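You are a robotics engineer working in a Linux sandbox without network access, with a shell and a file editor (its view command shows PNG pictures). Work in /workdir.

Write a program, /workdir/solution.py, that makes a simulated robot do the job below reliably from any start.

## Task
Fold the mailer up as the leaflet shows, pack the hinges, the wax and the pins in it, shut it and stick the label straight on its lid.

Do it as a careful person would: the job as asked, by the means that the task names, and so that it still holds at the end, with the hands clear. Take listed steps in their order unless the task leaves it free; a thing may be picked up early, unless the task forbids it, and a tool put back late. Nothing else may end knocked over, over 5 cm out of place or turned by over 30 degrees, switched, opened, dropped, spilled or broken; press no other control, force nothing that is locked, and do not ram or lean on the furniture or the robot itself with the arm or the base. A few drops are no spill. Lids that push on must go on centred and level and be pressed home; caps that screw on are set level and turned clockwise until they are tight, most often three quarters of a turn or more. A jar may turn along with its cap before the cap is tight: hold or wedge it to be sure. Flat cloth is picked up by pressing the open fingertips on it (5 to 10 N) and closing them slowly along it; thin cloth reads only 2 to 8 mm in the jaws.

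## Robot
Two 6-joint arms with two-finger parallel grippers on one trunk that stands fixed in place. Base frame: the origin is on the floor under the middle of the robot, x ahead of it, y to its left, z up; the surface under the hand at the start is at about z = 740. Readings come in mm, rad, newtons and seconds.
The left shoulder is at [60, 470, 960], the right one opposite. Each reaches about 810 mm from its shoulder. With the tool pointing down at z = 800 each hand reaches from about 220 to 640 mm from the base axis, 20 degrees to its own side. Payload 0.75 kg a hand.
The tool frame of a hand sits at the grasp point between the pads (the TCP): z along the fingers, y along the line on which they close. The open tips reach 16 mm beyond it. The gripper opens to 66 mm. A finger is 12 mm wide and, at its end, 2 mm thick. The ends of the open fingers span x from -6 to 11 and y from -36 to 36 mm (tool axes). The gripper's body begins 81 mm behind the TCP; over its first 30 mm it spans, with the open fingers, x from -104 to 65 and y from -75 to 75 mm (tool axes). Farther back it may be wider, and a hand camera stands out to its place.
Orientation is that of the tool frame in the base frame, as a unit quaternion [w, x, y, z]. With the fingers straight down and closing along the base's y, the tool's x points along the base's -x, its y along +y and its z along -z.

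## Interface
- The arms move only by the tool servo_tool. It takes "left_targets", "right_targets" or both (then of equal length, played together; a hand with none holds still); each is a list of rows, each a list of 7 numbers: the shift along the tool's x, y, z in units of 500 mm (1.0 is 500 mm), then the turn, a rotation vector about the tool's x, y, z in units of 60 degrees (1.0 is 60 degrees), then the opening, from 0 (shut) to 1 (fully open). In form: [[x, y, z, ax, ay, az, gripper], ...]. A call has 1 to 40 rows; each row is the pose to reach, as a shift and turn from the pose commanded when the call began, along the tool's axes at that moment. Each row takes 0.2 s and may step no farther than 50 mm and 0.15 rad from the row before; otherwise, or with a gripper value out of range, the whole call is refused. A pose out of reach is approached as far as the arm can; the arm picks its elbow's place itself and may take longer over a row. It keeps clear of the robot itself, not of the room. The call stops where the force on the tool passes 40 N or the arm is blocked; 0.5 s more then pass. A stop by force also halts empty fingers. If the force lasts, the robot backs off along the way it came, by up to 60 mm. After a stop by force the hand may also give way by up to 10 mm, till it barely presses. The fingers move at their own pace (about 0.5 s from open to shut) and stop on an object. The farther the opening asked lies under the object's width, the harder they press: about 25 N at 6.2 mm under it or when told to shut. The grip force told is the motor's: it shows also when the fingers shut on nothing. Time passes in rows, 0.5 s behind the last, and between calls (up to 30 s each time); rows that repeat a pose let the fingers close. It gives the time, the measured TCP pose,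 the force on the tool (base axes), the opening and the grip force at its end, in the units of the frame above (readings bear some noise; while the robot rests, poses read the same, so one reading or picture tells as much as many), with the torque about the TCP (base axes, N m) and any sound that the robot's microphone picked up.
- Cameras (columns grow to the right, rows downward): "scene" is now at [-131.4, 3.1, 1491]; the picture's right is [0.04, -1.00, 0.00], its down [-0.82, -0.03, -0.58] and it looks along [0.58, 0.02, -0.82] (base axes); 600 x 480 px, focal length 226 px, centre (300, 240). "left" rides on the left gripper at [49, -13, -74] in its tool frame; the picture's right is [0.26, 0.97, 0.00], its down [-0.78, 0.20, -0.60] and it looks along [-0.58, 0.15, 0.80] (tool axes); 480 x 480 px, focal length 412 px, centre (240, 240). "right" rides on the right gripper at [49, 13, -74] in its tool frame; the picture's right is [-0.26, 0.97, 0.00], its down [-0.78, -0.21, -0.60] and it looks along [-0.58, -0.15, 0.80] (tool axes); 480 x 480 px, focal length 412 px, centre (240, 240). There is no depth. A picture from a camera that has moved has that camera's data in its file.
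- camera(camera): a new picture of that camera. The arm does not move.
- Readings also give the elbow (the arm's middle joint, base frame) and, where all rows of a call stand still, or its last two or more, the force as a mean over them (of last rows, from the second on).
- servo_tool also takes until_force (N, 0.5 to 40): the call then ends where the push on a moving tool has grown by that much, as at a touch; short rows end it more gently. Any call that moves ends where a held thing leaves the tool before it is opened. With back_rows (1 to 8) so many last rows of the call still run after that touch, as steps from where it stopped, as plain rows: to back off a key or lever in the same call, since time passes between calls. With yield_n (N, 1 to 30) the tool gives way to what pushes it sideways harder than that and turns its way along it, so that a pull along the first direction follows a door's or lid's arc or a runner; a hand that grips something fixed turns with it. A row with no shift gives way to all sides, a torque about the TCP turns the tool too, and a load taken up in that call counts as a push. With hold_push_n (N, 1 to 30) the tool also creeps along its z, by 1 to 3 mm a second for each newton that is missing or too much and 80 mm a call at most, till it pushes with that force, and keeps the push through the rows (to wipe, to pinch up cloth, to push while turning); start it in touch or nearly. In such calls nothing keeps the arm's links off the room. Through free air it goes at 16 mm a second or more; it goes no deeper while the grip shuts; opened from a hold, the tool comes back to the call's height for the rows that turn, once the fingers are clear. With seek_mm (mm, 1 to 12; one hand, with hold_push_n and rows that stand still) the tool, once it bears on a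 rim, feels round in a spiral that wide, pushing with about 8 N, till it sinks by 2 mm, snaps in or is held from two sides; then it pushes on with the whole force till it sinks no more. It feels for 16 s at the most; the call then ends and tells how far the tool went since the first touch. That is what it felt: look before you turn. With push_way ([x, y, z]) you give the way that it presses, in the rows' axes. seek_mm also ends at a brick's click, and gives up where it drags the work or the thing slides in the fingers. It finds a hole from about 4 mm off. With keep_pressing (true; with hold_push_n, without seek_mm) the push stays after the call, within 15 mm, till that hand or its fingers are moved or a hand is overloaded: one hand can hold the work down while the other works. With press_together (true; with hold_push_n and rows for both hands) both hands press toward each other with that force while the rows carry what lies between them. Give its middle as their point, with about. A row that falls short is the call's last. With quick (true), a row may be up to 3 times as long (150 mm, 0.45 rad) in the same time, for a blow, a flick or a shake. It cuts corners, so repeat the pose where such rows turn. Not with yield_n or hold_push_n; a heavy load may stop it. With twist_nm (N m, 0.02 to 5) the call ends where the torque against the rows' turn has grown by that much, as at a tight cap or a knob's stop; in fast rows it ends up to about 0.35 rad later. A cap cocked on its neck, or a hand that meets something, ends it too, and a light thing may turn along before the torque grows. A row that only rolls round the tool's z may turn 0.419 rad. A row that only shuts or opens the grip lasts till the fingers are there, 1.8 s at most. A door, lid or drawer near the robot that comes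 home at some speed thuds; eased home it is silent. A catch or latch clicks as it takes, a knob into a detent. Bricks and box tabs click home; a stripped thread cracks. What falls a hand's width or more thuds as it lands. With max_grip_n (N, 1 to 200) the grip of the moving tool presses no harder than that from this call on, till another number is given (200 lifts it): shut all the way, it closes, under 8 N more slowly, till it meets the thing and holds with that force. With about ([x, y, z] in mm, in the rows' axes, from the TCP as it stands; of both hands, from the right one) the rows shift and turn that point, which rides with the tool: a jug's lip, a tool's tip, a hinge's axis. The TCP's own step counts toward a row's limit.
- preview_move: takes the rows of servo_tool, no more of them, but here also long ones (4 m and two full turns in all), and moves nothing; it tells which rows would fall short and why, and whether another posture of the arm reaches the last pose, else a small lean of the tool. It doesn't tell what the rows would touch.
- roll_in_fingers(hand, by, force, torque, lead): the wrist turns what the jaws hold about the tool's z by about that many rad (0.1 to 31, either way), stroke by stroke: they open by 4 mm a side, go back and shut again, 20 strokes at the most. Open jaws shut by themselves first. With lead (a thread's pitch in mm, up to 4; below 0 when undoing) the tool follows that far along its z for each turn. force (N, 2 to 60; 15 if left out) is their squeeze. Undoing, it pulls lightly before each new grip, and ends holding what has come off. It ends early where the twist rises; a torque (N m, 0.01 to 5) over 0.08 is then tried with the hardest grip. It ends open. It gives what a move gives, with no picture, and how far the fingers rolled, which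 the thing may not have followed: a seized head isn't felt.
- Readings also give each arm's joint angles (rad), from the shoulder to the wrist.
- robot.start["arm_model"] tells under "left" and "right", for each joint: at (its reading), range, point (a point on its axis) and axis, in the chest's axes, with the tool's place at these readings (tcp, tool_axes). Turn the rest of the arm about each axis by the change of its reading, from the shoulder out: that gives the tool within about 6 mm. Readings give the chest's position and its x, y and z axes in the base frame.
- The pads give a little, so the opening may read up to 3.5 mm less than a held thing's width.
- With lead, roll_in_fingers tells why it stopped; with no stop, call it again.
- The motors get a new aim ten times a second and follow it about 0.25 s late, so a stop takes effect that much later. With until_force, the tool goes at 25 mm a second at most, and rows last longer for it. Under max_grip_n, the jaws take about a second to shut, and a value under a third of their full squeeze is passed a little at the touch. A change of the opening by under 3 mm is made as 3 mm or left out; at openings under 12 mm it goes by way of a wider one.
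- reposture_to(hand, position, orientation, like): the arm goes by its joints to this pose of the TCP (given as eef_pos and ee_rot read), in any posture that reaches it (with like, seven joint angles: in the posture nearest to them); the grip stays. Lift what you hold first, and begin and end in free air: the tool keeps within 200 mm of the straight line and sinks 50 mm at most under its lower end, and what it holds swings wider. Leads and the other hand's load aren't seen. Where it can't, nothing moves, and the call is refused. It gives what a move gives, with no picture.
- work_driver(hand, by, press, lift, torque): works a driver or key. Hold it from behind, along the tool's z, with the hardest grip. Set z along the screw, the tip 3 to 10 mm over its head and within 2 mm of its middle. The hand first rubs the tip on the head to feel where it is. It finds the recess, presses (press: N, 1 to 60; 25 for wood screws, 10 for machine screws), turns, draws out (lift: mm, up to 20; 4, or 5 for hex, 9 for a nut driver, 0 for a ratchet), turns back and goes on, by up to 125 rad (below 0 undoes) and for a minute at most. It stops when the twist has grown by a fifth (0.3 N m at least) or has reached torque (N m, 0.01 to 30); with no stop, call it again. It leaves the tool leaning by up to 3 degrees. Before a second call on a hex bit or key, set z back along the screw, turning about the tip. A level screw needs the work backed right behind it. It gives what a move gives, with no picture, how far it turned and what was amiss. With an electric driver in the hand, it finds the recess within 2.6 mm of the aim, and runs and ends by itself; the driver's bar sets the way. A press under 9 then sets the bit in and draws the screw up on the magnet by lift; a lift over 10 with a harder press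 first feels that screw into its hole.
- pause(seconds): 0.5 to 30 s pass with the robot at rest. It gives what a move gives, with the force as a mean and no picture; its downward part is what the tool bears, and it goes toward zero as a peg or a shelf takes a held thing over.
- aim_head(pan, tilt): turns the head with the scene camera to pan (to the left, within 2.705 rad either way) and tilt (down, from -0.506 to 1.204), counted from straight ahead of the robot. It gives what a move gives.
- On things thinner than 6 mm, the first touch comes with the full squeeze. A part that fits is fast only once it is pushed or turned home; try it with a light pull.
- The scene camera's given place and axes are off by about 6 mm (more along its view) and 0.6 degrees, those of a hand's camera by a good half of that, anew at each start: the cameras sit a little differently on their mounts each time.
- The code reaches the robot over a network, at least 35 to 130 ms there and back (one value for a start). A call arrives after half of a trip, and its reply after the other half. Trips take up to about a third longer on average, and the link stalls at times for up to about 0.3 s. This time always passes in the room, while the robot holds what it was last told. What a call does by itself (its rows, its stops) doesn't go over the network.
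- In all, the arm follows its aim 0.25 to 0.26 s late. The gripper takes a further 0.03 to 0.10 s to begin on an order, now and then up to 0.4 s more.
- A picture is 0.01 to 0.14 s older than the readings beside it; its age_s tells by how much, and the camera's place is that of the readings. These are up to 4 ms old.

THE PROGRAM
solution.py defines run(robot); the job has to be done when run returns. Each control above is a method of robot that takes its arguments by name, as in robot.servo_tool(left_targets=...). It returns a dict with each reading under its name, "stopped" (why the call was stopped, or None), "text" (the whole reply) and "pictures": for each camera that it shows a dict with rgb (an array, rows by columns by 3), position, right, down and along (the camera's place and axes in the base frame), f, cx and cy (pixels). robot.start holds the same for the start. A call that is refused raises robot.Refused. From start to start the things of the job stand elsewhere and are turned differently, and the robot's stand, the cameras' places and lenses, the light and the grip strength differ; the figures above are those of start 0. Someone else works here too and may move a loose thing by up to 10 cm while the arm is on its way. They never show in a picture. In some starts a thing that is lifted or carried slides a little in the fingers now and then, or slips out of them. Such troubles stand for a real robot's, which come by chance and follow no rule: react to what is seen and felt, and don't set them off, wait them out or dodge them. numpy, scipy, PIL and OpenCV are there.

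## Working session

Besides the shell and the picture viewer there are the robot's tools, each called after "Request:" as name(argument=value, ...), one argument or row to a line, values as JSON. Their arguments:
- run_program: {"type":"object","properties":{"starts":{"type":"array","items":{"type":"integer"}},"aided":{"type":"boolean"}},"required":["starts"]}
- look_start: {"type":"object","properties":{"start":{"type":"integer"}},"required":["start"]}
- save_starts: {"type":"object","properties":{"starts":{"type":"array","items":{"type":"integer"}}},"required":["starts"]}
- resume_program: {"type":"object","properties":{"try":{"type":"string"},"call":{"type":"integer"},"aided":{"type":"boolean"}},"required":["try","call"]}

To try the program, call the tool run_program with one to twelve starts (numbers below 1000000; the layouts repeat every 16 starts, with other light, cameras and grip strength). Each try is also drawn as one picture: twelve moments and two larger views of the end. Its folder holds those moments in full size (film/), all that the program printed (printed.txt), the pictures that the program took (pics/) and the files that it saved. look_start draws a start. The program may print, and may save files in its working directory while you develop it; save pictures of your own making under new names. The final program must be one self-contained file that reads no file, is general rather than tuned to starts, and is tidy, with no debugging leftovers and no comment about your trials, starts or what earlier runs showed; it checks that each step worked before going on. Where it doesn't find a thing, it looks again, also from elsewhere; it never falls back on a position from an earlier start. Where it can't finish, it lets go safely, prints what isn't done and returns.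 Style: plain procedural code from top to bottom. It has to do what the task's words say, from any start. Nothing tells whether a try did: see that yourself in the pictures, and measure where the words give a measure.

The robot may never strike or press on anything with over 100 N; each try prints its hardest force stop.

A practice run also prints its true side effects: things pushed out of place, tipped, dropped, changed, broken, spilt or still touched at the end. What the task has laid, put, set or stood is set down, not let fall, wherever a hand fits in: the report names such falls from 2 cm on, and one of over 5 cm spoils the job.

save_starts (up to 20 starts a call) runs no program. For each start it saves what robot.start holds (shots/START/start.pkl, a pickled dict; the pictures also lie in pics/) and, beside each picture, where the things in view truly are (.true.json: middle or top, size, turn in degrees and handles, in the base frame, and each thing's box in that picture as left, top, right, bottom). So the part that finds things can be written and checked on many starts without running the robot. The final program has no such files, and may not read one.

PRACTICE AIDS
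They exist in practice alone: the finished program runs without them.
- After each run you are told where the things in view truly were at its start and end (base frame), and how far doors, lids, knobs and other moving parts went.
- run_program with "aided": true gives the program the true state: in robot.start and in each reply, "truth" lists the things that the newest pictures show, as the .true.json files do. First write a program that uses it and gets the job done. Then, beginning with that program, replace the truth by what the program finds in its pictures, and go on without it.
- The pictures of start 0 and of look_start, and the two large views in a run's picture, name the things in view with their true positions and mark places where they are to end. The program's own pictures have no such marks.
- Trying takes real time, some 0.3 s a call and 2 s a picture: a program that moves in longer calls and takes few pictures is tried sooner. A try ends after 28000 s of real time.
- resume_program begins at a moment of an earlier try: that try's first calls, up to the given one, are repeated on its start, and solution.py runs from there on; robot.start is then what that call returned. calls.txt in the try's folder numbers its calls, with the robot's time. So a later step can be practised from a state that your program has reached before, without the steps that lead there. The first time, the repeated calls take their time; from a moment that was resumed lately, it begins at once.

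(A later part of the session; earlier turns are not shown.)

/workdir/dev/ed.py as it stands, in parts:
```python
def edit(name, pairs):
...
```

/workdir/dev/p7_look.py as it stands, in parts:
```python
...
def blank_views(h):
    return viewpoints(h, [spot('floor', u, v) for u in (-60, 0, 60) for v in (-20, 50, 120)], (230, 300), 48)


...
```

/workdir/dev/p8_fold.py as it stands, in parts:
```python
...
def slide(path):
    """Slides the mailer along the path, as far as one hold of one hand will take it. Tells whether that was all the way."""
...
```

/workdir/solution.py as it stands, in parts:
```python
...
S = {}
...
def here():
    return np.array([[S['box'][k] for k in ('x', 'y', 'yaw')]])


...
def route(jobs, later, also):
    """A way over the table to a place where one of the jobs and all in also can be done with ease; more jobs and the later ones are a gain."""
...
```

```bash
cd /workdir/dev; cat p7_look.py; cat p99_run.py; cat dbg.py sim.py off.py mk.sh
```

```text
def viewpoints(h, targets, distances, lowest):
    """Reachable poses of a hand, clear of everything, from which its camera looks at one of the targets; with their joint angles."""
    draw, (offset, axes) = S['dice'].uniform, S['mount'][h]
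    R = np.array([lean(draw(-180, 180), draw(48, 90), draw(-180, 180)) for _ in range(2500)])
    along = R @ axes[:, 2]
    p = np.array(targets)[S['dice'].integers(len(targets), size=len(R))] - along * draw(*distances, (len(R), 1)) - R @ offset
    body = p[:, None] + np.vstack([BODY, TIP]) @ R.swapaxes(1, 2)
    clear = cKDTree(rims(S['box'])[0]).query(body)[0].min(1) > 70
    good = clear & (along[:, 2] < -np.sin(np.radians(lowest))) & (strain(h, p[:, None], R[:, None]) < 0.75) & (body[..., 2].min(1) > TABLE + 95) & (p[:, 1] * SIDE[h] > -170)
    return p[good], R[good], ik(h, p[good], R[good])


def look_from(h, p, R):
    travel(h, at(p, R, np.zeros(3), 1))
    return look(h)


def look_down(h, target, distance):
    """A picture of a point from as nearly straight above as the hand can get."""
    offset, axes = S['mount'][h]
    ways = [(frame(lean(azimuth, elevation, 0)[:, 2], rot_z(np.radians(spin))[:, 0]) @ axes.T, (90 - elevation) / 40)
            for spin in range(0, 360, 20) for azimuth, elevation in [(0, 90)] + [(a, e) for e in (78, 66, 54) for a in range(0, 360, 45)]]
    R = np.array([R for R, _ in ways])
    p = target - distance * R @ axes[:, 2] - R @ offset
    near = cKDTree(rims(S['box'])[0]).query(p[:, None] + np.vstack([BODY, TIP + [0, 35, 0], TIP - [0, 35, 0]]) @ R.swapaxes(1, 2))[0].min(1) < 40
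    strains = strain(h, p[:, None], R[:, None]) + 9 * near
    k = np.argmin(np.where(strains < 0.95, np.maximum(strains, 0.5) + [price for _, price in ways] + 0.05 * np.abs(ik(h, p, R) - S['aim'][h]).max(1), 99 + strains))
    return look_from(h, p[k], R[k]) if strains[k] < 0.95 else look(h)


def find_in_scene(turns, within):
    """With both hands out of the way, finds the mailer roughly in the scene camera's picture and maps what stands round it."""
    for h in HANDS:
        park(h)
    view, box = look('scene'), S['box']
    _, box['x'], box['y'], box['yaw'] = spot_mailer(view, box['yaw'] + np.radians(np.arange(-turns, turns + 1, 4)), within)
    new_place()
    add_fit(fit_view(view, box, (4, 3, 2)), 30, 0.3)
    map_things(view)
    return view


def add_fit(fit, count, share):
    """Corrects the mailer's place by a fitted view, if enough of the outline was found in it."""
    if fit is None or fit['good'] < count or fit['share'] < share:
        return False
    S['places'][-1]['fits'].append(fit)
    adjust(False)
    return True


def blank_views(h):
    return viewpoints(h, [spot('floor', u, v) for u in (-60, 0, 60) for v in (-20, 50, 120)], (230, 300), 48)


def calibrate(h, count=14):
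    """Looks at the flat blank from many postures, and learns from that where the hand and its camera really are."""
    for _ in range(3):
        find_in_scene(180, 400)
        before, cal, (p, R, q) = here()[0], dict(S['cal']), blank_views(h)
        if len(p) < count:
            break
        weighted, chosen, known = q * [2, 2, 2, 1.2, 1.5, 0.6], [int(np.argmin(R[:, 2] @ S['mount'][h][1][:, 2]))], 0
        while len(chosen) < count:
            chosen.append(int(np.linalg.norm(weighted[:, None] - weighted[chosen], axis=-1).min(1).argmax()))
        k = chosen[0]
        while chosen:
            k = min(chosen, key=lambda i: np.abs(q[i] - q[k]).max())
            chosen.remove(k)
            view = look_from(h, p[k], R[k])
            box = S['box'] if known > 2 else dict(S['box'], **dict(zip(('x', 'y', 'yaw'), spot_mailer(view, S['box']['yaw'] + np.radians(np.arange(-12, 13, 3)))[1:])))
            fit = fit_view(view, box, (25, 15, 8, 4, 3, 3))
            if fit and fit['good'] > 55 and fit['share'] > 0.45:
                S['places'][-1]['fits'].append(fit)
                known += 1
                if known in (1, 2, 4, 7):
                    adjust(True)
        misfit, place = adjust(True), S['places'][-1]
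        before = here()[0]
        find_in_scene(180, 400)
        if known > count / 2 and misfit < 1 and np.linalg.norm((here()[0] - before)[:2]) < 10 and abs(wrap(here()[0, 2] - before[2])) < 0.05:
            S['trained'].append(h)
            return
        place['fits'], S['cal'] = [], cal
    raise Failed('the %s hand cannot get a good look at the mailer' % h)


def locate(h=None):
    """Finds the mailer's place and the angles of its panels by a hand's camera from two sides; where that fails, it searches more widely."""
    box = S['box']
    for search in range(4):
        if search:
            find_in_scene(40 if search < 2 else 180, 250)
        choices = {hand: viewpoints(hand, [spot('floor', 0, 15)], (290, 400), 52) for hand in S['trained']}
        if h is None or search or len(choices[h][0]) < 40:
            h = max(choices, key=lambda hand: len(choices[hand][0]))
        park(other(h))
        p, R, q = choices[h]
        cost, views = np.abs(q - S['aim'][h]).max(1), []
        for _ in range(min(2, len(p))):
            views.append(look_from(h, p[cost.argmin()], R[cost.argmin()]))
            cost -= np.linalg.norm((p + R @ S['mount'][h][0] - views[-1]['eye'])[:, :2], axis=1) / 60
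        if views and measure(views):
            return
    raise Failed('the mailer cannot be seen well enough')


def measure(views):
    box = S['box']
    _, box['x'], box['y'], box['yaw'] = max(spot_mailer(view, box['yaw'] + np.radians(np.arange(-24, 25, 3))) for view in views)
    sync()
    new_place()
    return sum([add_fit(fit_view(view, box, (14, 8, 4, 3, 3)), 40, 0.35) for view in views]) > 0


def run(robot):
    begin(robot)
    S['box'] = dict({panel: 0.0 for panel in PANELS}, x=420.0, y=100.0, yaw=0.0)
    try:
        calibrate('left')
        clear_table()
        if len(blank_views('right')[0]) < 100:
            locate()
            bring([middle_job()], [[pinch_ways(flap)] for flap in ('tuck', 'front')])
        calibrate('right')
        find_label()
        locate()
        lift_flaps('tuck', 'front', 'inner-', 'inner+')
        work('the back wall does not stand', lambda: under(70, 'back'), fold_back)
        work('the front wall does not stand', lambda: under(70, 'front'), fold_front)
        work('an ear does not stay in', lambda: under(65, 'back ear-', 'front ear-', 'back ear+', 'front ear+'), fold_ear, 10)
        work('the walls lean out', lambda: under(81, 'front', 'back'), square_up, 2, needed=False)
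        work('a side wall does not lock', unrolled, roll_side, 7)
        for name in SLOTS:
            pack(name)
        locate()
        work('a wing of the lid does not stay in', lambda: under(79, 'wing-', 'wing+'), fold_wing, 6)
        work('the tuck flap does not stay bent', lambda: under(48, 'tuck'), fold_tuck)
        work('the lid does not stay shut', lambda: under(78, 'lid'), tuck_in)
        press_lid()
        locate()
        stick_label()
        print('Done: the mailer is folded, packed, shut and labelled.')
    except (Failed, Bumped, robot.Refused) as reason:
        print('Not done, from this step on:', reason)
    back_out()


import pickle, time, traceback
np.set_printoptions(precision=1, suppress=True, linewidth=250)
NAMES = {'front wall': 'front', 'back wall': 'back', 'lid': 'lid', 'tuck flap': 'tuck'}
for a_, b_ in (('left ', '-'), ('right ', '+')):
    NAMES.update({a_ + k: v + b_ for k, v in {'front ear': 'front ear', 'back ear': 'back ear', 'outer wall': 'outer', 'wall top': 'top', 'inner wall': 'inner', 'lid wing': 'wing'}.items()})
D = dict(depth=0, t0=time.time(), peek=True, sync=True, nv=0)
def log(*a):
    with open('log.txt', 'a') as f: print('%4d' % getattr(S.get('robot'), 'n', 0), ' ' * D['depth'], *a, file=f)
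def note(reply):
    S.setdefault('T', {}).update({t['name']: t for t in reply.get('truth', [])})
    if reply.get('truth'):
        S['fresh'] = {t['name'] for t in reply['truth']}; S.setdefault('age', {}).update({t['name']: getattr(S.get('robot'), 'n', 0) for t in reply['truth']})
def true_box():
    T = S.get('T', {}); box = dict(S['box'], **{k: T['mailer ' + n]['now'] for n, k in NAMES.items() if 'mailer ' + n in T})
    m, age = T.get('mailer'), S.get('age', {})
    if m and min(age.get('mailer %s wall top' % k, 0) for k in ('left', 'right')) > age.get('mailer', 0) and box['outer-'] > 80 and box['outer+'] > 80:
        a, b = (np.array(T['mailer %s wall top' % k]['centre'][:2]) for k in ('left', 'right'))
        m = dict(centre=(a + b) / 2, yaw=np.degrees(np.arctan2(*(b - a)[::-1])), tilt=0)
    if m: box.update(x=m['centre'][0], y=m['centre'][1], yaw=np.radians(m['yaw']), tilt=m['tilt'])
    return box
def fresh(k, within=6):
    return any(v == k and S['robot'].n - S.get('age', {}).get('mailer ' + n, -99) <= within for n, v in NAMES.items())
def sync():
    if D['sync']: S['box'].update({k: v for k, v in true_box().items() if k in PANELS and fresh(k)})
def truth(cam='scene'):
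    S['robot'].camera(camera=cam)
SHORT = lambda k: k.replace('front ', 'f').replace('back ', 'b').replace('outer', 'o').replace('inner', 'i').replace('top', 't').replace('wing', 'w').replace('ear', 'e')
def state(b=None):
    t = b is None; b = b or true_box()
    return '(%.0f %.0f %.0f%s) ' % (b['x'], b['y'], np.degrees(wrap(b['yaw'])), ' t%d' % b['tilt'] if b.get('tilt') else '') + ' '.join('%s%s%.0f' % (SHORT(k), ':' if not t or fresh(k) else '?', b[k]) for k in PANELS if abs(b[k]) > 3.5 and not (k[-1] in '+-' and k[:4] != 'wing' and b['outer' + k[-1]] > 85 and b['inner' + k[-1]] > 84 and k[:5] != 'inner'))
def brief(h, tag='', pt=TIP):
    p, R = aimed(h); M = rot_z(S['box']['yaw'])
    log(tag, h[0], 'e', np.round(M.T @ (where(h, pt) - p - R @ pt)).astype(int), 'F', np.round(M.T @ np.array(S['reply'][h + '_force'])).astype(int), 'g', round(S['reply'][h + '_gripper_width']), round(S['reply'][h + '_gripper_force']), state())
class Counted:
    def __init__(self, robot, n): self.robot, self.n, self.start, self.Refused = robot, n, robot.start, robot.Refused
    def __getattr__(self, name):
        def call(**k):
            try: r = getattr(self.robot, name)(**k)
            except self.Refused as e: log('REFUSED', e); raise
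            self.n += 1
            note(r)
            if name == 'camera': D['raw'] = r['pictures'][k['camera']]['rgb']
            snd = [x for x in r['text'].split('\n') if 'sound' in x or 'click' in x or 'heard' in x or 'short by' in x]
            if snd or r.get('stopped'): log('!', r.get('stopped'), str(snd)[:160])
            return r
        return call
def mark(name):
    pickle.dump((S['robot'].n, {k: v for k, v in S.items() if k not in ('robot', 'reply', 'heights', 'bulk', 'table', 'free')}, {k: S[k].astype(np.int16) for k in ('heights', 'bulk', 'table', 'free') if k in S}), __import__('gzip').open('mark_%d.pkl' % S['robot'].n, 'wb'))
def restore(robot, run, n):
    import glob, gzip
    n, s, m = pickle.load(gzip.open(glob.glob('/workdir/runs/%s*/mark_%d.pkl' % (run, n))[0], 'rb'))
    S.update(s, robot=Counted(robot, n), reply=getattr(robot, 'start', None)); S.update({k: v.astype(np.float32 if k in ('heights', 'bulk') else np.uint8) for k, v in m.items()})
def lab():
    L = S['T'].get('label'); b = true_box()
    return L and ('label' + '?' * ('label' not in S['fresh']), rot_z(-b['yaw']) @ (np.array(L['centre']) - [b['x'], b['y'], TABLE]), round(wrap(L['yaw'] - np.degrees(b['yaw']), 360)), L['tilt'])
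def hook(name, before=None, after=None, nest=True):
    f = globals()[name]
    def g(*a, **k):
        if before: before(*a, **k)
        D['depth'] += nest
        try: r = f(*a, **k)
        except (Failed, Bumped) as e: log('X', name, e); raise
        finally: D['depth'] -= nest
        if after: after(r, *a, **k)
        return r
    globals()[name] = g
def _step(name):
    def before(*a, **k): mark(name); log(name.upper(), *[x for x in a if isinstance(x, (str, list))], 't=%d' % (time.time() - D['t0']))
    hook(name, before)
for n_ in 'calibrate clear_table pinch_up fold_back fold_front fold_ear square_up roll_side pack fold_wing fold_tuck tuck_in press_lid stick_label press_label back_out'.split(): _step(n_)
def _look(view, name): view['raw'] = D.get('raw')
hook('look', after=_look)
def _premeasure(views): D['prior'] = dict(S['box'])
def _measured(ok, views):
    b, box = true_box(), S['box']; D['nv'] += 1
    keep = [dict({k: v[k] for k in ('name', 'f', 'centre', 'given', 'joints', 'eye', 'axes')}, jpg=cv2.imencode('.jpg', np.asarray(v['raw'], np.uint8), [cv2.IMWRITE_JPEG_QUALITY, 95])[1]) for v in views]
    pickle.dump(dict(views=keep, prior=D['prior'], true=b, fresh=[k for k in PANELS if fresh(k)], cal=S['cal'], mount=S['mount'], items=S['items'], got=dict(box)), open('views_%04d.pkl' % S['robot'].n, 'wb'))
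    off = ' '.join('%s%+.0f' % (SHORT(k), box[k] - b[k]) for k in PANELS if fresh(k) and abs(box[k] - b[k]) > 5)
    log('seen' if ok else 'UNSEEN', views[0]['name'][0], np.array([box['x'] - b['x'], box['y'] - b['y'], np.degrees(wrap(box['yaw'] - b['yaw']))]), [round(float(f['share']), 1) for f in S['places'][-1]['fits']], state() if S.get('T') else state(box), off and '| ' + off)
hook('measure', _premeasure, _measured)
hook('route', after=lambda r, *a: log('route', len(r), r[-1] * [1, 1, 57.3]))
hook('plan_slide', after=lambda r, path: log('slide', r[0][0], '%d/%d' % (len(r[1]), len(path)), path[len(r[1]) - 1] * [1, 1, 57.3]))
hook('choose', after=lambda r, job: log('by', r[0], '%.2f' % job_strain(job, here())[0]))
hook('adjust', after=lambda r, learn: D.update(misfit=r) if learn else None)
hook('calibrate', after=lambda r, h: log('cal %.2f' % D['misfit'], [sum(f['name'] == h for f in p['fits']) for p in S['places']], np.degrees(S['cal'][h][:6]), S['cal'][h][6:9], S['cal'][h][12:15]), nest=False)
def _item(r, name):
    t = S['T'].get(name); log('item', name, r[0][:2], r[1][2], t and (r[0][:2] - t['centre'][:2], round(wrap(np.degrees(r[0][2]) - t['yaw'], 180)), t['foot_top_z'], t['tilt']), in_box_frame(item_corners(*r)).mean(0)[:2] if in_mailer(r) else '')
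hook('find_item', after=_item)
hook('item_in', after=lambda r, view, name: r[1] > 2.5 and log('item?', name, round(r[1], 1)))
hook('shift_item', lambda name, item, grasp, target: log('shift', name, '%.2f %.2f' % (ease(grasp), ease(target)), target[0]))
hook('jaws', after=lambda r, h, w, *a: w == 0 and log('grip', h[0], r, S['reply'][h + '_gripper_force']))
def _stroke(r, h, points, *a):
    if D['peek'] and S.get('T'): truth()
    brief(h, 'stroke %.0fN' % np.linalg.norm(S['push'][h]), points[-1][4])
hook('stroke', after=_stroke)
def _label(r):
    L = S['T'].get('label'); log('label', S['label'] * [1, 1, 57.3], L and (S['label'][:2] - L['centre'][:2], round(wrap(np.degrees(S['label'][2]) - L['yaw'], 360), 1)), len(S['label_grips']))
hook('find_label', after=_label)
hook('peel_label', lambda grip: log('peel', grip, S['label_grips'][grip]))
hook('label_error', after=lambda r, c: log('label off', rot_z(-S['box']['yaw']) @ r[0], round(r[1], 1), lab()))
hook('snap', after=lambda r, *a: r[1] < 0.6 and log('snap share', r[1]))
_run, _begin = run, begin
def begin(robot):
    _begin(robot); note(robot.start)
def run(robot):
    try: _run(Counted(robot, 0))
    except Exception: log(traceback.format_exc()); raise
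    log('END t=%d' % (time.time() - D['t0']), state() if S.get('T') else '', lab() if S.get('T') else '')
import sys, time, pickle, json, glob
src = ''.join(open(f).read() for f in sorted(glob.glob('/workdir/dev/p[0-9]*_*.py'), key=lambda f: f.split('/')[-1].replace('_', '0 ') ))
off = open('/workdir/dev/off.py').read().replace("exec(open('/workdir/solution.py').read())", '')
exec(src); exec(off)
np.set_printoptions(precision=0, suppress=True)
real_map, real_look = map_things, look
for n in map(int, sys.argv[1:] or range(16)):
    t0 = time.time(); map_things, look = real_map, real_look
    fake_heights(n); T = S['T']; H = S['heights']
    S['heights'] = H * ((H > 40) | (MAP_Y > 470)); S['bulk'] = np.maximum(S['heights'], cv2.dilate(S['heights'] * (S['heights'] > 40), disk(5)))
    out = []; S['trained'] = ['left']
    def nop(*a, **k): return True
    for f in 'park look map_things locate move travel settle wait press_on lift_off stroke firmly together find_item peel_label lay_label back_out'.split(): globals()[f] = nop
    S['reply'] = dict(S['reply'], left_gripper_force=9, right_gripper_force=9)
    def jaws(*a): S['clicks'] += 2; return 0
    if 'rc' not in globals(): rc, rp = choose, plan_slide
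    def choose(job):
        r = rc(job); out.append('%s%s%.0f' % (sys._getframe(1 + (sys._getframe(1).f_code.co_name == 'take_up')).f_code.co_name.replace('fold_', '')[:3], r[0][0].upper(), 10 * job_strain(job, here())[0])); return r
    def plan_slide(path):
        r = rp(path); out.append('%s%s(%.0f,%.0f,%.0f)' % (r[0][0], '>' if len(r[1]) == len(path) else '~', *(path[len(r[1]) - 1] * [1, 1, 57.3]))); return r
    try:
        nv = len(blank_views('right')[0]); out.append('v%d/%d' % (len(blank_views('left')[0]), nv))
        if nv < 100: bring([middle_job()], [[pinch_ways(flap)] for flap in ('tuck', 'front')]); out.append('v%d' % len(blank_views('right')[0]))
        S['trained'].append('right'); S['label'] = np.r_[T['label']['centre'][:2], np.radians(T['label']['yaw'])]; S['label_grips'] = label_grips()
        lift_flaps('tuck', 'front', 'inner-', 'inner+')
        fold_back(0); fold_front(0)
        work('ear', lambda: under(65, 'back ear-', 'front ear-', 'back ear+', 'front ear+'), fold_ear, 10)
        square_up(0); work('roll', unrolled, roll_side, 7)
        bring([pack_job()], [wing_job('-'), wing_job('+'), tuck_job(), shut_job(), label_job()]); out.append('pack')
        work('wing', lambda: under(79, 'wing-', 'wing+'), fold_wing, 6)
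        fold_tuck(0); tuck_in(0); press_lid(); out.append('lab%.0f' % (10 * job_strain(label_job(), here())[0])); choose([rub_ways(), lid_holds()])
    except Failed as e: out.append('FAILED %s' % e)
    print(n, '%.0fs' % (time.time() - t0), sum('(' in o for o in out), ' '.join(out), flush=True)
import pickle, sys, time, json, glob
exec(open('/workdir/solution.py').read())
from PIL import Image
class Fake:
    Refused = KeyboardInterrupt
    def __init__(s, n): s.start = pickle.load(open(f'/workdir/shots/{n}/start.pkl', 'rb')); s.pics = s.start['pictures']
    def camera(s, camera): return dict(s.start, pictures=s.pics)
def true_things(n): return {t['name']: t for c in ('left', 'right', 'scene') for t in json.load(open(f'/workdir/shots/{n}/pics/000_{c}.true.json'))['things']}
def fake_heights(n):
    begin(Fake(n)); T = S['T'] = true_things(n); m = T['mailer']
    S['box'] = dict({k: 0.0 for k in PANELS}, x=m['centre'][0], y=m['centre'][1], yaw=np.radians(m['yaw']))
    view = look('scene'); map_things(view); H = np.zeros(MAP_X.shape, np.float32)
    def put(c, size, yaw, h):
        P = np.array([(a * size[0] / 2, b * size[1] / 2, 0) for a, b in ((1, 1), (1, -1), (-1, -1), (-1, 1))]) @ rot_z(np.radians(yaw)).T + [c[0], c[1], 0]
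        cv2.fillPoly(H, [np.round(cells(P)).astype(np.int32)], h)
    table, card = table_and_card(view)
    for k in ('hinges', 'wax', 'pins'): put(T[k]['centre'], T[k]['size'], T[k]['yaw'], T[k]['size'][2])
    L = T['label']; d = rot_z(np.radians(L['yaw']))[:, 1]
    put(L['centre'] + 48 * d, (120, 118), L['yaw'], 76); put(L['centre'], (90, 70), L['yaw'], 76)
    white = cv2.morphologyEx(((from_above(view, view['light']) > 140) & ~table & ~card & (MAP_X > 560) & (H == 0) & (np.abs(MAP_Y - 100) < 420)).astype(np.uint8), cv2.MORPH_OPEN, np.ones((3, 3)))
    k, lab, st, _ = cv2.connectedComponentsWithStats(white)
    for i in range(1, k):
        if st[i, 4] > 600:
            hull = cv2.convexHull(np.argwhere(lab == i)[:, ::-1].astype(np.int32)); cv2.fillPoly(H, [hull], 300)
            x0 = MAP_X[lab == i].min()
            if x0 < 800: H[(MAP_X > x0 + 10) & (MAP_Y > -50) & (MAP_Y < 300)] = 300
    S['heights'] = cv2.dilate(H, disk(2))
    return view
def draw(im, box, col):
    for k, sh in SHAPES.items():
        R, p = placed(k, box); cv2.polylines(im, [np.round(cells(np.c_[sh, np.zeros(len(sh))] @ R.T + p)).astype(np.int32)], True, col, 1)
def montage(tiles, cols=4, name='m.png'):
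    while len(tiles) % cols: tiles.append(0 * tiles[0])
    Image.fromarray(np.vstack([np.hstack(tiles[i:i + cols]) for i in range(0, len(tiles), cols)])).save('/workdir/' + name)
cd /workdir/dev; cat p[0-9]*_*.py dbg.py ${1:-t1.py} > ../solution.py
```

```bash
cd /workdir/dev; cat p8_fold.py
```

```text
def with_push(point, push):
    return (*point[:3], np.asarray(push, float), point[4])


def with_grip(point, width):
    return (*point[:2], width / 66, *point[3:])


def shifted(point, shift):
    return (point[0] + shift, *point[1:])


def backed(point, distance):
    return shifted(point, -distance * point[1][:, 2])


def press_on(h, point, force=12):
    travel(h, shifted(point, 60 * UP), shifted(point, 10 * UP))
    settle(h)
    move(h, point, with_push(point, -force * UP), step=5)


def lift_off(h, height=90):
    """Takes the push off where the hand has got to, and lifts it."""
    p, R = true_fk(h, joints(h))
    move(h, at(p + 4 * UP, R, np.zeros(3)), at(p + height * UP, R, np.zeros(3)), step=20)


def plan_slide(path):
    """The hand and the hold that take the mailer farthest along the path, and their way points."""
    box, spins = S['box'], np.sign(np.round(wrap(np.diff(path[:, 2], prepend=path[0, 2])) / 0.2))
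    best = (0,)
    for sense, ways in slide_holds():
        count = np.argmax(np.r_[(spins != 0) & (spins != sense) & (sense is not None), True])
        for h in S['trained']:
            for way in ways:
                points = [room(way, dict(box, x=x, y=y, yaw=yaw))[0] for x, y, yaw in path[:count]]
                p, R = np.array([point[0] for point in points]), np.array([point[1] for point in points])
                strains = [strain(h, p[:n + 1], R[:n + 1]) for n in range(count)]
                n = sum(s < 0.97 for s in strains)
                best = max(best, (n, -abs(sense or 0) - strains[n - 1], h, points[:n], sense is None), key=lambda option: option[:2])
    if best[0] < 2:
        raise Failed('no hand can slide the mailer on')
    return best[2:]


def slide(path):
    """Slides the mailer along the path, as far as one hold of one hand will take it. Tells whether that was all the way."""
    path = np.vstack([here(), path[min(len(path) - 1, 1):]])
    h, points, gripped = plan_slide(path)
    park(other(h))
    if gripped:
        travel(h, with_grip(backed(points[0], 45), 36), with_grip(points[0], 36))
        settle(h)
        jaws(h, 0, 15)
        move(h, *points[1:], step=12)
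        settle(h)
        jaws(h, 36)
    else:
        press_on(h, points[0], 16)
        pulls = [b[0] - a[0] for a, b in zip(points, points[1:])]
        move(h, *[with_push(point, 8 * pull / max(np.linalg.norm(pull), 8) - 16 * UP) for point, pull in zip(points[1:], pulls)], step=9)
    lift_off(h)
    S['box'].update(zip(('x', 'y', 'yaw'), path[len(points) - 1]))
    locate(h)
    return len(points) == len(path)


def bring(jobs, later=(), also=()):
    """Sees to it that the mailer lies where one of the jobs can be done, and those in also. Gives that job's number."""
    there = True
    for slides in range(14):
        strains = [job_strain(job, here())[0] for job in jobs]
        if max([min(strains)] + [job_strain(job, here())[0] for job in also if slides < 6]) < (0.93 if there else 0.6):
            return int(np.argmin(strains))
        for h in HANDS:
            park(h)
        map_things(look('scene'))
        there = slide(route(jobs, later, also))
    raise Failed('the mailer could not be brought to a place for the next step')


def work(what, left, action, tries=4, needed=True):
    """Goes at a step, with a new look after each go, till nothing of it is left."""
    for _ in range(tries):
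        parts = left()
        if not parts:
            return
        try:
            action(parts)
        except (Bumped, S['robot'].Refused):
            back_out()
        locate()
    if needed and left():
        raise Failed(what)


def under(angle, *panels):
    return [panel for panel in panels if S['box'][panel] < angle]


def lying(*flaps):
    """Those of the flaps whose free edge lies too low for a fingertip to get under it."""
    heights = rims(S['box'])[0][:, 2] - TABLE
    return [flap for flap in flaps if heights[RIM_OWNER == flap].max() < 11]


def pinch_up(flaps):
    """Pinches a flat flap's edge against the card, and tips the hand so that the edge lifts and stays a little raised."""
    flap = flaps[bring([[pinch_ways(flap)] for flap in flaps], [back_job(), front_job()] if under(45, 'back') else [])]
    h, way = choose([pinch_ways(flap)])
    (p, R0, _, _, tip), _, (_, R1, _, _, _) = room(way)
    foot, spin, sag = p + R0 @ tip, logm(R0.T @ R1) / 38, S['sag'][h]

    def tipped(degrees, width, grip, force=20):
        return at(foot, R0 @ expm(spin * degrees), tip * [1, width / 66, 1], grip / 66, -force * UP)

    park(other(h))
    travel(h, shifted(tipped(0, 66, 66, 0), 8 * UP))
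    settle(h)
    move(h, tipped(0, 66, 66, 0), tipped(0, 66, 66), step=4, max_grip_n=10)
    S['sag'][h] = sag + (joints(h) - S['aim'][h]) * [0, 0, 0, 1, 0, 0]
    for _ in range(4):
        move(h, tipped(0, 63, 53))
        if S['reply'][h + '_gripper_force'] > 7:
            break
    w = S['reply'][h + '_gripper_width'] + 1.5
    move(h, *[tipped(a, w, w - 8) for a in (1, 2, 3, 4, 6, 9, 13, 17)], tipped(23, w - 1, w - 8), tipped(38, w - 2, w - 8, 16))
    held = S['reply'][h + '_gripper_force'] > 2.5
    wait(6 if held else 0.5)
    move(h, tipped(38, w - 2, w + 2, 6))
    S['sag'][h] = sag
    lift_off(h, 60)
    S['box'][flap] = 18.0 * held


def lift_flaps(*flaps):
    work('a flap would not lift off the table', lambda: lying(*flaps), pinch_up, 3 + 2 * len(flaps))


def stroke(h, points, most=0):
    """Follows the way points, and pushes harder, up to a force, till the last one is reached."""
    move(h, *points, step=9)
    p, R, _, push, tip = points[-1]
    force = np.linalg.norm(push)
    while force < most:
        short = unit(push) @ (p + R @ tip - where(h, tip))
        if short < 1:
            break
        give = np.sum((unit(push) @ jacobian(h, S['aim'][h], tip)[:3]) ** 2 / STIFFNESS) / 1000
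        force = min(force + max(1.3 * short / give, most / 10), most)
        move(h, with_push(points[-1], unit(push) * force))


def firmly(goals, most=14, tries=4):
    """Takes hands to their way points against a springy load: what a hand falls short, it makes up by pushing, up to a force."""
    pushes = {h: S['push'][h] for h in goals}
    for _ in range(tries):
        together({h: [with_push(goals[h], pushes[h])] for h in goals}, step=5)
        worst = 0
        for h, (p, R, _, _, tip) in goals.items():
            short, J = p + R @ tip - where(h, tip), jacobian(h, S['aim'][h], tip)[:3]
            push = pushes[h] + 800 * np.linalg.solve(J / STIFFNESS @ J.T, short)
            pushes[h], worst = push * min(1, most / np.linalg.norm(push)), max(worst, np.linalg.norm(short))
        if worst < 2.5:
            break


def take_up(job):
    """The other hand holds the mailer down, and the working hand goes to the beginning of its way."""
    h, way, holder = choose(job)
    points, holder = room(way), room(holder)
    park(h)
    press_on(other(h), holder[0])
    travel(h, shifted(points[0], 15 * UP), points[0])
    settle(h)
    return h, points, holder


def draw_back(h, *points):
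    move(h, *[with_push(point, (0, 0, 0)) for point in points], step=15)
    park(h)
    lift_off(other(h))


def fold_back(_):
    """Folds the back wall well past upright, since card springs back; the holding hand meanwhile bends the lid out of the way."""
    lift_flaps('tuck')
    bring([back_job()], also=[front_job()])
    raised = S['box']['back'] > 35
    h, points, holder = take_up([[way[9 * raised:] for way in back_ways()], back_job()[1]])
    if not raised:
        stroke(h, points[1:9])
        wait(6)
    stroke(h, points[-11:], 18)
    move(other(h), with_push(holder[1], -12 * UP), step=8)
    wait(8)
    draw_back(h, points[-4], points[-7], points[-8])
    S['box'].update({'back': 85.0, 'lid': -34.0})


def fold_front(_):
    lift_flaps('front')
    bring([front_job()])
    h, points, _ = take_up(front_job())
    stroke(h, points[1:], 18)
    wait(8)
    draw_back(h, points[7], points[5])
    S['box']['front'] = 85.0


def fold_ear(ears):
    ready = [ear for ear in ears if ear.startswith('back') or 'back ear' + ear[-1] not in ears]
    ear = ready[bring([ear_job(ear) for ear in ready], [ear_job(ear) for ear in ears if ear not in ready] + [[square_ways()], roll_job('-'), roll_job('+')])]
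    h, points, _ = take_up(ear_job(ear))
    stroke(h, points[1:], 6)
    wait(8)
    draw_back(h, points[6], points[5], points[3])
    S['box'].update({ear: 88.0, ear.split()[0]: 79.0})


def square_up(_):
    """Draws the ears of one end together, which sets the front and back walls upright."""
    bring([[square_ways()]], [roll_job('-'), roll_job('+')])
    h, way = choose([square_ways()])
    park(other(h))
    press_on(h, room(way)[0], 10)
    jaws(h, 36, 10)
    lift_off(h)
    S['box'].update(front=85.0, back=85.0)


def unrolled():
    return [end for end in '-+' if S['box']['outer' + end] < 78 or S['box']['top' + end] + S['box']['inner' + end] < 155]


def roll_side(ends):
    """One hand rolls the side over and pins it by its ridge; the other squeezes the inner wall upright; then the ridge is pressed till the tabs click."""
    lift_flaps(*['inner' + end for end in ends])
    end = ends[bring([roll_job(end) for end in ends], [pack_job()] * (len(ends) == 1))]
    h, points, helper = take_up(roll_job(end))
    g, ridge, inward, clicks = other(h), points[-1], -crease('outer' + end)[1], S['clicks']
    stroke(h, points[1:])
    lift_off(g, 15)
    move(g, *helper[1:4], max_grip_n=15)
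    settle(g)
    stroke(g, helper[4:7])
    move(h, with_push(shifted(ridge, 14 * UP), (0, 0, 0)), step=5)
    move(g, with_grip(helper[7], 18), step=5, max_grip_n=30)
    jaws(g, 0, 30)
    jaws(g, 15, 6)
    move(h, with_push(ridge, (0, 0, 0)), step=3)
    for force in range(8, 27, 2):
        move(h, with_push(ridge, inward - force * UP), step=5)
        if S['clicks'] >= clicks + 2 or S['reply'][h + '_force'][2] > 31:
            break
    jaws(g, 50)
    lift_off(g, 60)
    lift_off(h, 40)
    park(g)
    if S['clicks'] > clicks:
        S['box'].update({panel + end: 89.0 for panel in ('outer', 'top', 'inner', 'front ear', 'back ear')}, front=88.0, back=88.0)
    else:
        S['box'].update({'outer' + end: 45.0, 'top' + end: 45.0, 'inner' + end: 45.0})


def turn_flap(h, points):
    """Takes a flap of the lid in the jaws, turns it through the way points and holds it there for a while."""
    travel(h, with_push(with_grip(backed(points[0], 50), 48), 0 * UP), with_push(with_grip(points[0], 48), 0 * UP))
    settle(h)
    jaws(h, 0, 20)
    stroke(h, points[1:])
    wait(3)


def fold_wing(wings):
    wing = wings[bring([wing_job(wing[-1]) for wing in wings], [tuck_job(), shut_job(), label_job()])]
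    h, way, holder = choose(wing_job(wing[-1]))
    points = room(way)
    park(h)
    press_on(other(h), room(holder)[0])
    turn_flap(h, points[:7])
    move(h, points[5], points[4], step=12)
    jaws(h, 24)
    move(h, with_grip(backed(points[4], 55), 24), with_grip(points[7], 24), points[7], points[8], step=15)
    settle(h)
    stroke(h, points[9:])
    wait(5)
    stroke(h, points[12:8:-1])
    draw_back(h, points[8], points[7])
    S['box'][wing] = 87.0


def fold_tuck(_):
    """The last step at which the mailer can still be moved, so its place has to suit those that follow."""
    bring([tuck_job()], also=[shut_job(), label_job()] if S['box']['lid'] < -10 else [])
    h, way = choose(tuck_job())
    points = room(way)
    park(other(h))
    turn_flap(h, points[:7])
    stroke(h, points[7:])
    move(h, with_push(points[-1], 0 * UP))
    jaws(h, 30)
    move(h, with_push(with_grip(backed(points[-1], 55), 30), 0 * UP))
    S['box'].update(lid=2.0, tuck=60.0)


def tuck_in(_):
    """One hand holds the lid half shut while the other bends the flap under it; then the lid is rocked down with the flap behind the front wall."""
    h, way, cradle = choose(shut_job(S['box']['lid'], S['box']['tuck']))
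    g, points, cradle = other(h), room(way), room(cradle)
    park(h)
    travel(g, backed(cradle[0], 110))
    travel(h, points[0])
    settle(h)
    stroke(h, points[1:5])
    move(g, backed(cradle[0], 12), step=12)
    settle(g)
    move(g, cradle[0], step=4)
    move(h, points[5], step=6)
    for k, (point, rest) in enumerate(zip(points[6:], cradle[:1] * 2 + cradle)):
        firmly({h: point, g: rest}, tries=4 if k == 2 else 2)
    together({h: [with_push(backed(points[-1], 40), 0 * UP)], g: [with_push(cradle[3], S['push'][g] * UP)]})
    for rest in cradle[4:]:
        firmly({g: rest}, tries=2)
    move(g, backed(cradle[-1], 30))
    park(g)
    S['box'].update(lid=86.0, tuck=88.0)


def press_lid():
    h, way = choose([lid_press_ways()])
    points = room(way)
    park(other(h))
    travel(h, points[0])
    settle(h)
    stroke(h, points[1:], 20)
    lift_off(h)
    S['box'].update(lid=91.0, tuck=88.0)
```

```bash
cd /workdir/dev; cat p9_pack.py p91_label.py
```

```text
SLOTS = {'wax': 0, 'hinges': -45, 'pins': 46}


def item_searches(name):
    """Where to look for a small box: where it was last, where the scene camera shows its colour, in the mailer, then all over."""
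    if name in S['items']:
        yield S['items'][name][0][:2]
    for h in HANDS:
        park(h)
    yield from item_spots(look('scene'), name)
    yield here()[0, :2]
    yield from (np.array([x, y]) for y in (430, 580, 280, 130) for x in (320, 450, 580))


def find_item(name):
    """Finds a small box by the left hand's camera from straight above it."""
    park('right')
    for target in item_searches(name):
        for _ in range(3):
            item, miss = item_in(look_down('left', np.r_[target, TABLE + 20], 260), name)
            if item is None:
                break
            if miss < 2.5 and np.linalg.norm(item[0][:2] - target) < 45:
                S['items'][name] = item
                return item
            target = item[0][:2]
    raise Failed('the %s cannot be found' % name)


def grasp_at(place, size, R):
    """The fingertips round a small box, with the tool turned by R in the box's own frame."""
    return at([*place[:2], TABLE + place[3] + size[2] - 12], rot_z(place[2]) @ R, grip=(size[1] + 18) / 66)


def ease(*points):
    return max(strain('left', np.array([p, p + 70 * UP]), np.array([R, R]), heights=False) for p, R, *_ in points)


def low_over(size):
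    """A rule for travel that carries a small box no higher than the things on the way ask for."""
    heights, points = S['heights'].copy(), rims(S['box'])[0]
    column, row = np.round(cells(points)).astype(int).T
    np.maximum.at(heights, (row, column), points[:, 2] - TABLE)
    heights = cv2.dilate(np.maximum(heights, 26), disk(10))
    parts = np.vstack([BODY, [(x, y, 30 + size[2] - 26) for x in (-40, 0, 40) for y in (-20, 20)]])
    return lambda p, R: (TABLE + 16 + height_at(p + parts @ R.T, heights) - (p + parts @ R.T)[:, 2]).max()


def shift_item(name, item, grasp, target):
    """Takes a small box from one way point to another. Where it has been moved or is lost on the way, the hand just rises."""
    h, size = 'left', item[1]
    travel(h, shifted(grasp, 45 * UP))
    settle(h)
    view, top = look(h), item_corners(*item)[:4]
    inside = project(view, np.vstack([top.mean(0), 0.6 * top.mean(0) + 0.4 * top]))
    if np.nanmean(sample(item_mask(view, name).astype(np.float32), inside)) < 0.7:
        return
    move(h, grasp, step=10)
    settle(h)
    if abs(jaws(h, 0, 12) - size[1]) < 6:
        target = with_grip(target, 0)
        travel(h, shifted(target, 62 * UP), lift=low_over(size))
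        for height in (28, 0):
            settle(h)
            if S['reply'][h + '_gripper_width'] > size[1] - 8:
                move(h, shifted(target, height * UP), step=7)
        S['items'][name] = np.r_[where(h)[:2], item[0][2] + np.arctan2(*(target[1] @ grasp[1].T)[1::-1, 0]), 0], size
    jaws(h, size[1] + 5)
    move(h, at(where(h) + 75 * UP, aimed(h)[1]), step=10)


def set_aside(name, item):
    """Sets a small box down on a free spot at the left, if there is one."""
    for h in HANDS:
        park(h)
    map_things(look('scene'))
    reach, (place, size) = np.hypot(MAP_X - 60, MAP_Y - 470), item
    free = (cv2.erode(S['free'] * S['table'], disk(15)) > 0) & (reach > 270) & (reach < 520) & (MAP_Y > 480)
    if free.any():
        k = np.where(free, np.minimum(MAP_Y, 640) - 0.4 * np.abs(MAP_X - 400), -np.inf).argmax()
        turns = [(rot_z(half) @ turn([0, 1, 0], pitch) @ DOWN, abs(pitch) / 100) for half in (0, np.pi) for pitch in (0, -15, 15, -30, 30)]
        R, _ = min(turns, key=lambda option: max(ease(grasp_at(place, size, option[0])), 0.5) + option[1])
        targets = [(grasp_at((MAP_X.flat[k], MAP_Y.flat[k], yaw, 0), size, R), abs(np.sin(yaw)) / 2) for yaw in np.radians(range(0, 360, 15))]
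        target, _ = min(targets, key=lambda option: max(ease(option[0]), 0.6) + option[1] + 9 * (ease(option[0]) > 0.95))
        if ease(grasp_at(place, size, R), target) < 1:
            shift_item(name, item, grasp_at(place, size, R), target)


def clear_table():
    """Sets the small boxes that lie near the blank farther left, so that it has room to turn."""
    for name in ITEMS:
        find_item(name)
    for name in sorted(ITEMS, key=lambda name: -S['items'][name][0][1]):
        for _ in range(3):
            if S['items'][name][0][1] < 470:
                set_aside(name, S['items'][name])
                find_item(name)


def slot_ways(name, size):
    """A small box in the jaws, set down across the mailer's floor."""
    return [[at([SLOTS[name], 2, size[2] - 10], lean(-90, elevation, roll), grip=0)] for elevation, roll in ((90, 0), (80, 0), (70, 0), (70, 180))]


def pack_job():
    return [[sum(ways, []) for ways in zip(*[slot_ways(name, ITEMS[name]) for name in SLOTS])], 'left']


def packed(name):
    corners = in_box_frame(item_corners(*S['items'][name]))
    return abs(corners[:, 0].mean() - SLOTS[name]) < 10 and np.abs(corners[:, 1]).max() < 55


def pack(name):
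    """Puts a small box into its slot, and looks whether it lies there."""
    for tries in range(6):
        place, size = item = find_item(name)
        if packed(name):
            return
        if tries:
            locate('left')
        bring([pack_job()], [wing_job('-'), wing_job('+'), tuck_job(), shut_job(), label_job()])
        pairs = [(grasp_at(place, size, rot_z(half) @ way[0][1]), room(way)[0]) for way in slot_ways(name, size) for half in (-np.pi / 2, np.pi / 2)]
        try:
            grasp, target = min(pairs, key=lambda pair: ease(*pair))
            park('right')
            shift_item(name, item, grasp, target) if ease(grasp) < 1 else set_aside(name, item)
        except (Bumped, S['robot'].Refused):
            back_out()
    raise Failed('the %s could not be packed' % name)


LABEL = np.array([(-45, -35, 0), (45, -35, 0), (45, 35, 0), (-45, 35, 0)], float)
LABEL_SPOT = np.array([20, 1.75, 56.5])


def snap(view, image, corners, spread, reaches):
    """Shifts and turns the corners of a convex thing till its outline lies where the image falls off. Also gives the share of the outline found."""
    middle, x = corners.mean(0), np.zeros(6)

    def moved(x):
        return middle + (corners - middle) @ expm(x[3:] * np.radians(spread[3:])).T + x[:3] * spread[:3]

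    for reach in reaches:
        ends = cv2.convexHull(project(view, moved(x)).astype(np.float32), returnPoints=False).ravel()
        a, b, t = np.repeat(ends, 16), np.repeat(np.roll(ends, -1), 16), np.tile(np.linspace(0.08, 0.92, 16), len(ends))[:, None]

        def outline(x):
            pixels = project(view, moved(x))
            return pixels[a] + t * (pixels[b] - pixels[a]), pixels[b] - pixels[a]

        points, along = outline(x)
        n, steps = along[:, ::-1] * [1, -1] / np.linalg.norm(along, axis=1, keepdims=True), np.arange(-reach - 1.5, reach + 1.6, 0.5)
        line = sample(image, points[:, None] + n[:, None] * steps[:, None])
        drop = np.nan_to_num(line[:, :-6] - line[:, 6:])
        target, found = points + n * steps[3 + drop.argmax(1)][:, None], drop.max(1) > 0.15
        fit = least_squares(lambda x: np.r_[((outline(x)[0] - target) * n).sum(1)[found], x], x, loss='cauchy', f_scale=max(reach / 5, 0.7), max_nfev=20)
        x = fit.x
    return moved(x), (np.abs(fit.fun[:-6]) < 1.5).sum() / len(a)


def whiteness(view, radius=9):
    """How light the darkest colour is, with print closed over."""
    return cv2.morphologyEx(np.log(view['rgb'].min(2)), cv2.MORPH_CLOSE, disk(radius))


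def peel_way(azimuth, roll, corner, first, last):
    """The jaws take a free corner of the label and turn it back over the feeder's edge, since it only peels at a wide angle."""
    stages = [(a, a, 7 + a / 50) for a in np.linspace(first, last, 7)] + [(last, 116, 15), (last, 116, 24), (70, 105, 60), (55, 95, 100)]
    way = [at([corner, -11 - radius * np.cos(np.radians(a)), 72 + radius * np.sin(np.radians(a))], lean(azimuth, 0, roll, -tilt), grip=0) for tilt, a, radius in stages]
    return [backed(way[0], 35)] + way


def lay_way(azimuth, roll, corner):
    """The label in the jaws slopes down to its far edge, and lies flat once the fingertips are near the lid."""
    return [at(LABEL_SPOT + [corner, -18, lift], lean(azimuth, 0, roll, -22), grip=0) for lift in (52, 8)]


def label_grips():
    """The ways in which the right hand can peel the label off the feeder, with their prices."""
    grips, bulk, S['bulk'] = {}, S['bulk'], 0 * S['bulk']
    for azimuth in range(-150, -29, 15):
        for roll in ROLLS:
            for corner in (-35, 35):
                for first, last in ((28, 110), (42, 110), (28, 97), (42, 97)):
                    way, grip = peel_way(azimuth, roll, corner, first, last), (azimuth, roll, corner)
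                    worst = strain_at('right', way, S['label'][None])[0]
                    if worst < 0.95 and (azimuth + 90) * corner > -1200:
                        grips[grip] = min(grips.get(grip, (9,)), (max(worst, 0.5) + (110 - last) / 25 + first / 200 + abs(azimuth + 90) / 300, first, last))
    S['bulk'] = bulk
    best = min(grips.values(), default=(0,))[0]
    return {grip: price for grip, price in grips.items() if price[0] < best + 0.45}


def rub_ways():
    """The shut fingertips on the label: first on its middle, then at its corners."""
    poses = [(azimuth, elevation, roll) for azimuth in (90, 110, 70, 130, 50) for elevation in (62, 74) for roll in ROLLS]
    return [sum(hold_ways([(*LABEL_SPOT[:2] + place, azimuth, elevation, [roll]) for place in [(0, 12), *LABEL[:, :2]]], 0, 56), []) for azimuth, elevation, roll in poses]


def lid_holds():
    return hold_ways([(-62, -15, azimuth, elevation, ROLLS) for azimuth in (-90, -115, -140) for elevation in (58, 70)], 0, 56)


def label_job():
    return [[lay_way(*grip) for grip in S['label_grips']], rub_ways(), 'right']


def white_patch(view, height, near, within):
    """The place and the turn (give or take a half turn) of the label-sized white patch that lies at a height near a point."""
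    white = from_above(view, whiteness(view, 1 if view['name'] == 'scene' else 9), height)
    white = np.where(np.hypot(MAP_X - near[0], MAP_Y - near[1]) < within, white, 0)
    count, blobs, stats, middles = cv2.connectedComponentsWithStats(cv2.morphologyEx((white > white.max() - 0.25).astype(np.uint8), cv2.MORPH_OPEN, disk(1)))
    for k in sorted(range(1, count), key=lambda k: abs(stats[k, 4] * CELL ** 2 - 6300)):
        (x, y), (a, b), angle = cv2.minAreaRect(np.c_[MAP_X[blobs == k], MAP_Y[blobs == k]].astype(np.float32))
        if 65 < max(a, b) < 115 and 45 < min(a, b) < 90:
            return np.array([x, y, np.radians(angle + 90 * (a < b))])


def find_label():
    """Where the label lies on its feeder; the dark feeder tells which edge is the free one."""
    for h in HANDS:
        park(h)
    rough = white_patch(look('scene'), 75, (420, -260), 230)
    for target in ([] if rough is None else [rough[:2]] * 2) + [(x, y) for y in (-230, -330) for x in (420, 320, 520)]:
        view = look_down('right', np.r_[target, TABLE + 75], 230)
        place = white_patch(view, 75, target, 130)
        if place is not None:
            sides = [np.nanmean(sample(view['light'], project(view, np.array([(u, v, 75) for u in (-30, 0, 30)]) @ rot_z(place[2]).T + [*place[:2], TABLE]))) for v in (-50, 50)]
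            corners = LABEL @ rot_z(place[2] + np.pi * (sides[0] < sides[1])).T + [*place[:2], TABLE + 75]
            corners, share = snap(view, whiteness(view), corners, np.array([20, 20, 3, 0.5, 0.5, 15]), (14, 7, 3))
            along = corners[1] + corners[2] - corners[0] - corners[3]
            if share > 0.5:
                S['label'] = np.r_[corners.mean(0)[:2], np.arctan2(along[1], along[0])]
                S['label_grips'] = label_grips()
                return
    raise Failed('the label cannot be found on its feeder')


def peel_label(grip):
    h, (_, first, last) = 'right', S['label_grips'][grip]
    points = room(peel_way(*grip, first, last), dict(zip(('x', 'y', 'yaw'), S['label'])))
    travel(h, with_grip(points[0], first * 0.7))
    settle(h)
    move(h, with_grip(points[1], first * 0.7), step=6)
    settle(h)
    jaws(h, 0)
    move(h, *points[2:], step=5)


def refit(view):
    """Corrects the mailer's place from one close view."""
    new_place()
    add_fit(fit_view(view, S['box'], (8, 4, 3)), 30, 0.3)


def label_on_lid(lift=0.0):
    M, origin = placed('floor')
    return origin + (LABEL + LABEL_SPOT + lift * UP) @ M.T


def label_error(corners):
    """How far a flat label's middle is from its spot on the lid, and by what angle it is askew."""
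    M, origin = placed('floor')
    along = M.T @ (corners[1] + corners[2] - corners[0] - corners[3])
    return (corners.mean(0) - origin - M @ LABEL_SPOT) * [1, 1, 0], np.degrees(np.arctan2(along[1], along[0]))


def lay_label(grip):
    """The right hand lays the label on the lid and steers it straight under the left hand's camera; the left fingertips then tack it."""
    h, g, (azimuth, roll, corner) = 'right', 'left', grip
    above, down = room(lay_way(*grip))
    travel(h, shifted(above, 30 * UP), above)
    settle(h)
    look_down(g, room([at(LABEL_SPOT + [0, 20, 5], DOWN, np.zeros(3))])[0][0], 240)
    held = (LABEL - [corner, -18, 0]) @ lean(azimuth, 0, roll) + TIP
    for k in range(9):
        view, (p, R) = look(g), true_fk(h, joints(h))
        refit(view)
        corners, share = snap(view, whiteness(view), p + held @ R.T, np.array([6, 6, 3, 8, 8, 10]), (30, 16, 8, 4, 3))
        if share < 0.4:
            return False
        held, tip = (corners - p) @ R, where(h)
        flat = tip + (corners - tip) @ expm(np.cross(unit(np.cross(corners[1] - corners[0], corners[3] - corners[0])), UP)).T
        off, skew = label_error(flat)
        if k > 1 and np.linalg.norm(off) < 4 and abs(skew) < 0.7:
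            break
        straight, middle, (p, R) = turn(UP, -skew), flat.mean(0), aimed(h)
        goal = middle - off + straight @ (tip - middle)
        goal[2] = (down[0] + down[1] @ TIP)[2]
        move(h, *[at(goal + lift * UP, straight @ R) for lift in ((30, 0) if k == 0 else (0,))], step=4)
        settle(h)
        if k == 0:
            held = (label_on_lid(4) - aimed(h)[0]) @ aimed(h)[1]
    press_on(g, room(min(rub_ways(), key=lambda way: strain_at(g, way, here())[0]))[0], 10)
    jaws(h, 8)
    p, R = aimed(h)
    move(h, at(p - 45 * R[:, 2], R, np.zeros(3)), step=5)
    lift_off(g)
    park(h)
    return True


def press_label():
    """Presses the label on with the fingertips, spot by spot from the middle outward; strokes would drag the light box along."""
    h, way, holder = choose([rub_ways(), lid_holds()])
    (M, origin), (_, R, _, _, tip) = placed('floor'), room(way)[0]

    def over(u, v, lift=0, force=0):
        return at(origin + M @ (LABEL_SPOT + [u, v, lift]), R, tip, 0, -force * UP)

    press_on(other(h), room(holder)[0])
    travel(h, over(0, 0, 10))
    settle(h)
    for u in sorted(np.linspace(-39, 39, 9), key=abs):
        move(h, over(u, -31, 9), step=15)
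        settle(h)
        dabs = [over(u, v, lift, force) for v in np.linspace(-33, 29, 9) for lift, force in ((8, 0), (0, 4), (0, 7), (0, 7), (8, 0))]
        move(h, *dabs[:-1], step=12)
        move(h, over(u, 31, 10))
    lift_off(h)
    lift_off(other(h))
    park(other(h))


def label_seen():
    """How far the label on the lid is off its spot and askew, or None if it isn't there."""
    view = look_down('left', label_on_lid().mean(0), 260)
    refit(view)
    corners, share = snap(view, whiteness(view), label_on_lid(-1), np.array([15, 15, 1.5, 1, 1, 10]), (30, 16, 8, 4, 3))
    return label_error(corners) if share > 0.5 else None


def stick_label():
    for _ in range(4):
        try:
            find_label()
            bring([label_job()])
            grip = min(S['label_grips'], key=lambda grip: S['label_grips'][grip][0] + max(strain_at('right', lay_way(*grip), here())[0], 0.5) ** 3)
            peel_label(grip)
            lay_label(grip)
        except (Bumped, S['robot'].Refused):
            back_out()
        park('right')
        if label_seen() is not None:
            press_label()
            return
    raise Failed('the label could not be laid on the lid')
```

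```bash
cd /workdir/dev; cat ed.py; python - <<'E'
from ed import edit
edit('p8_fold.py', [("""        there = slide(route(jobs, later, also))
""", """        path = route(jobs, later, also)
        if len(path) < 3 and min(strains) < 0.93:
            return int(np.argmin(strains))
        there = slide(path)
""")])
edit('p7_look.py', [("        before, cal, (p, R, q) = here()[0], dict(S['cal']), blank_views(h)\n", "        cal, (p, R, q) = dict(S['cal']), blank_views(h)\n")])
E
sh mk.sh; python -c "import ast;ast.parse(open('/workdir/solution.py').read())"
```

```text
def edit(name, pairs):
    s = open('/workdir/dev/' + name).read()
    for a, b in pairs:
        if isinstance(a, tuple):
            i = s.index(a[0]); j = s.index(a[1], i) if a[1] else len(s); s = s[:i] + b + s[j:]
        else:
            assert a in s, (name, a); s = s.replace(a, b)
    open('/workdir/dev/' + name, 'w').write(s)
```

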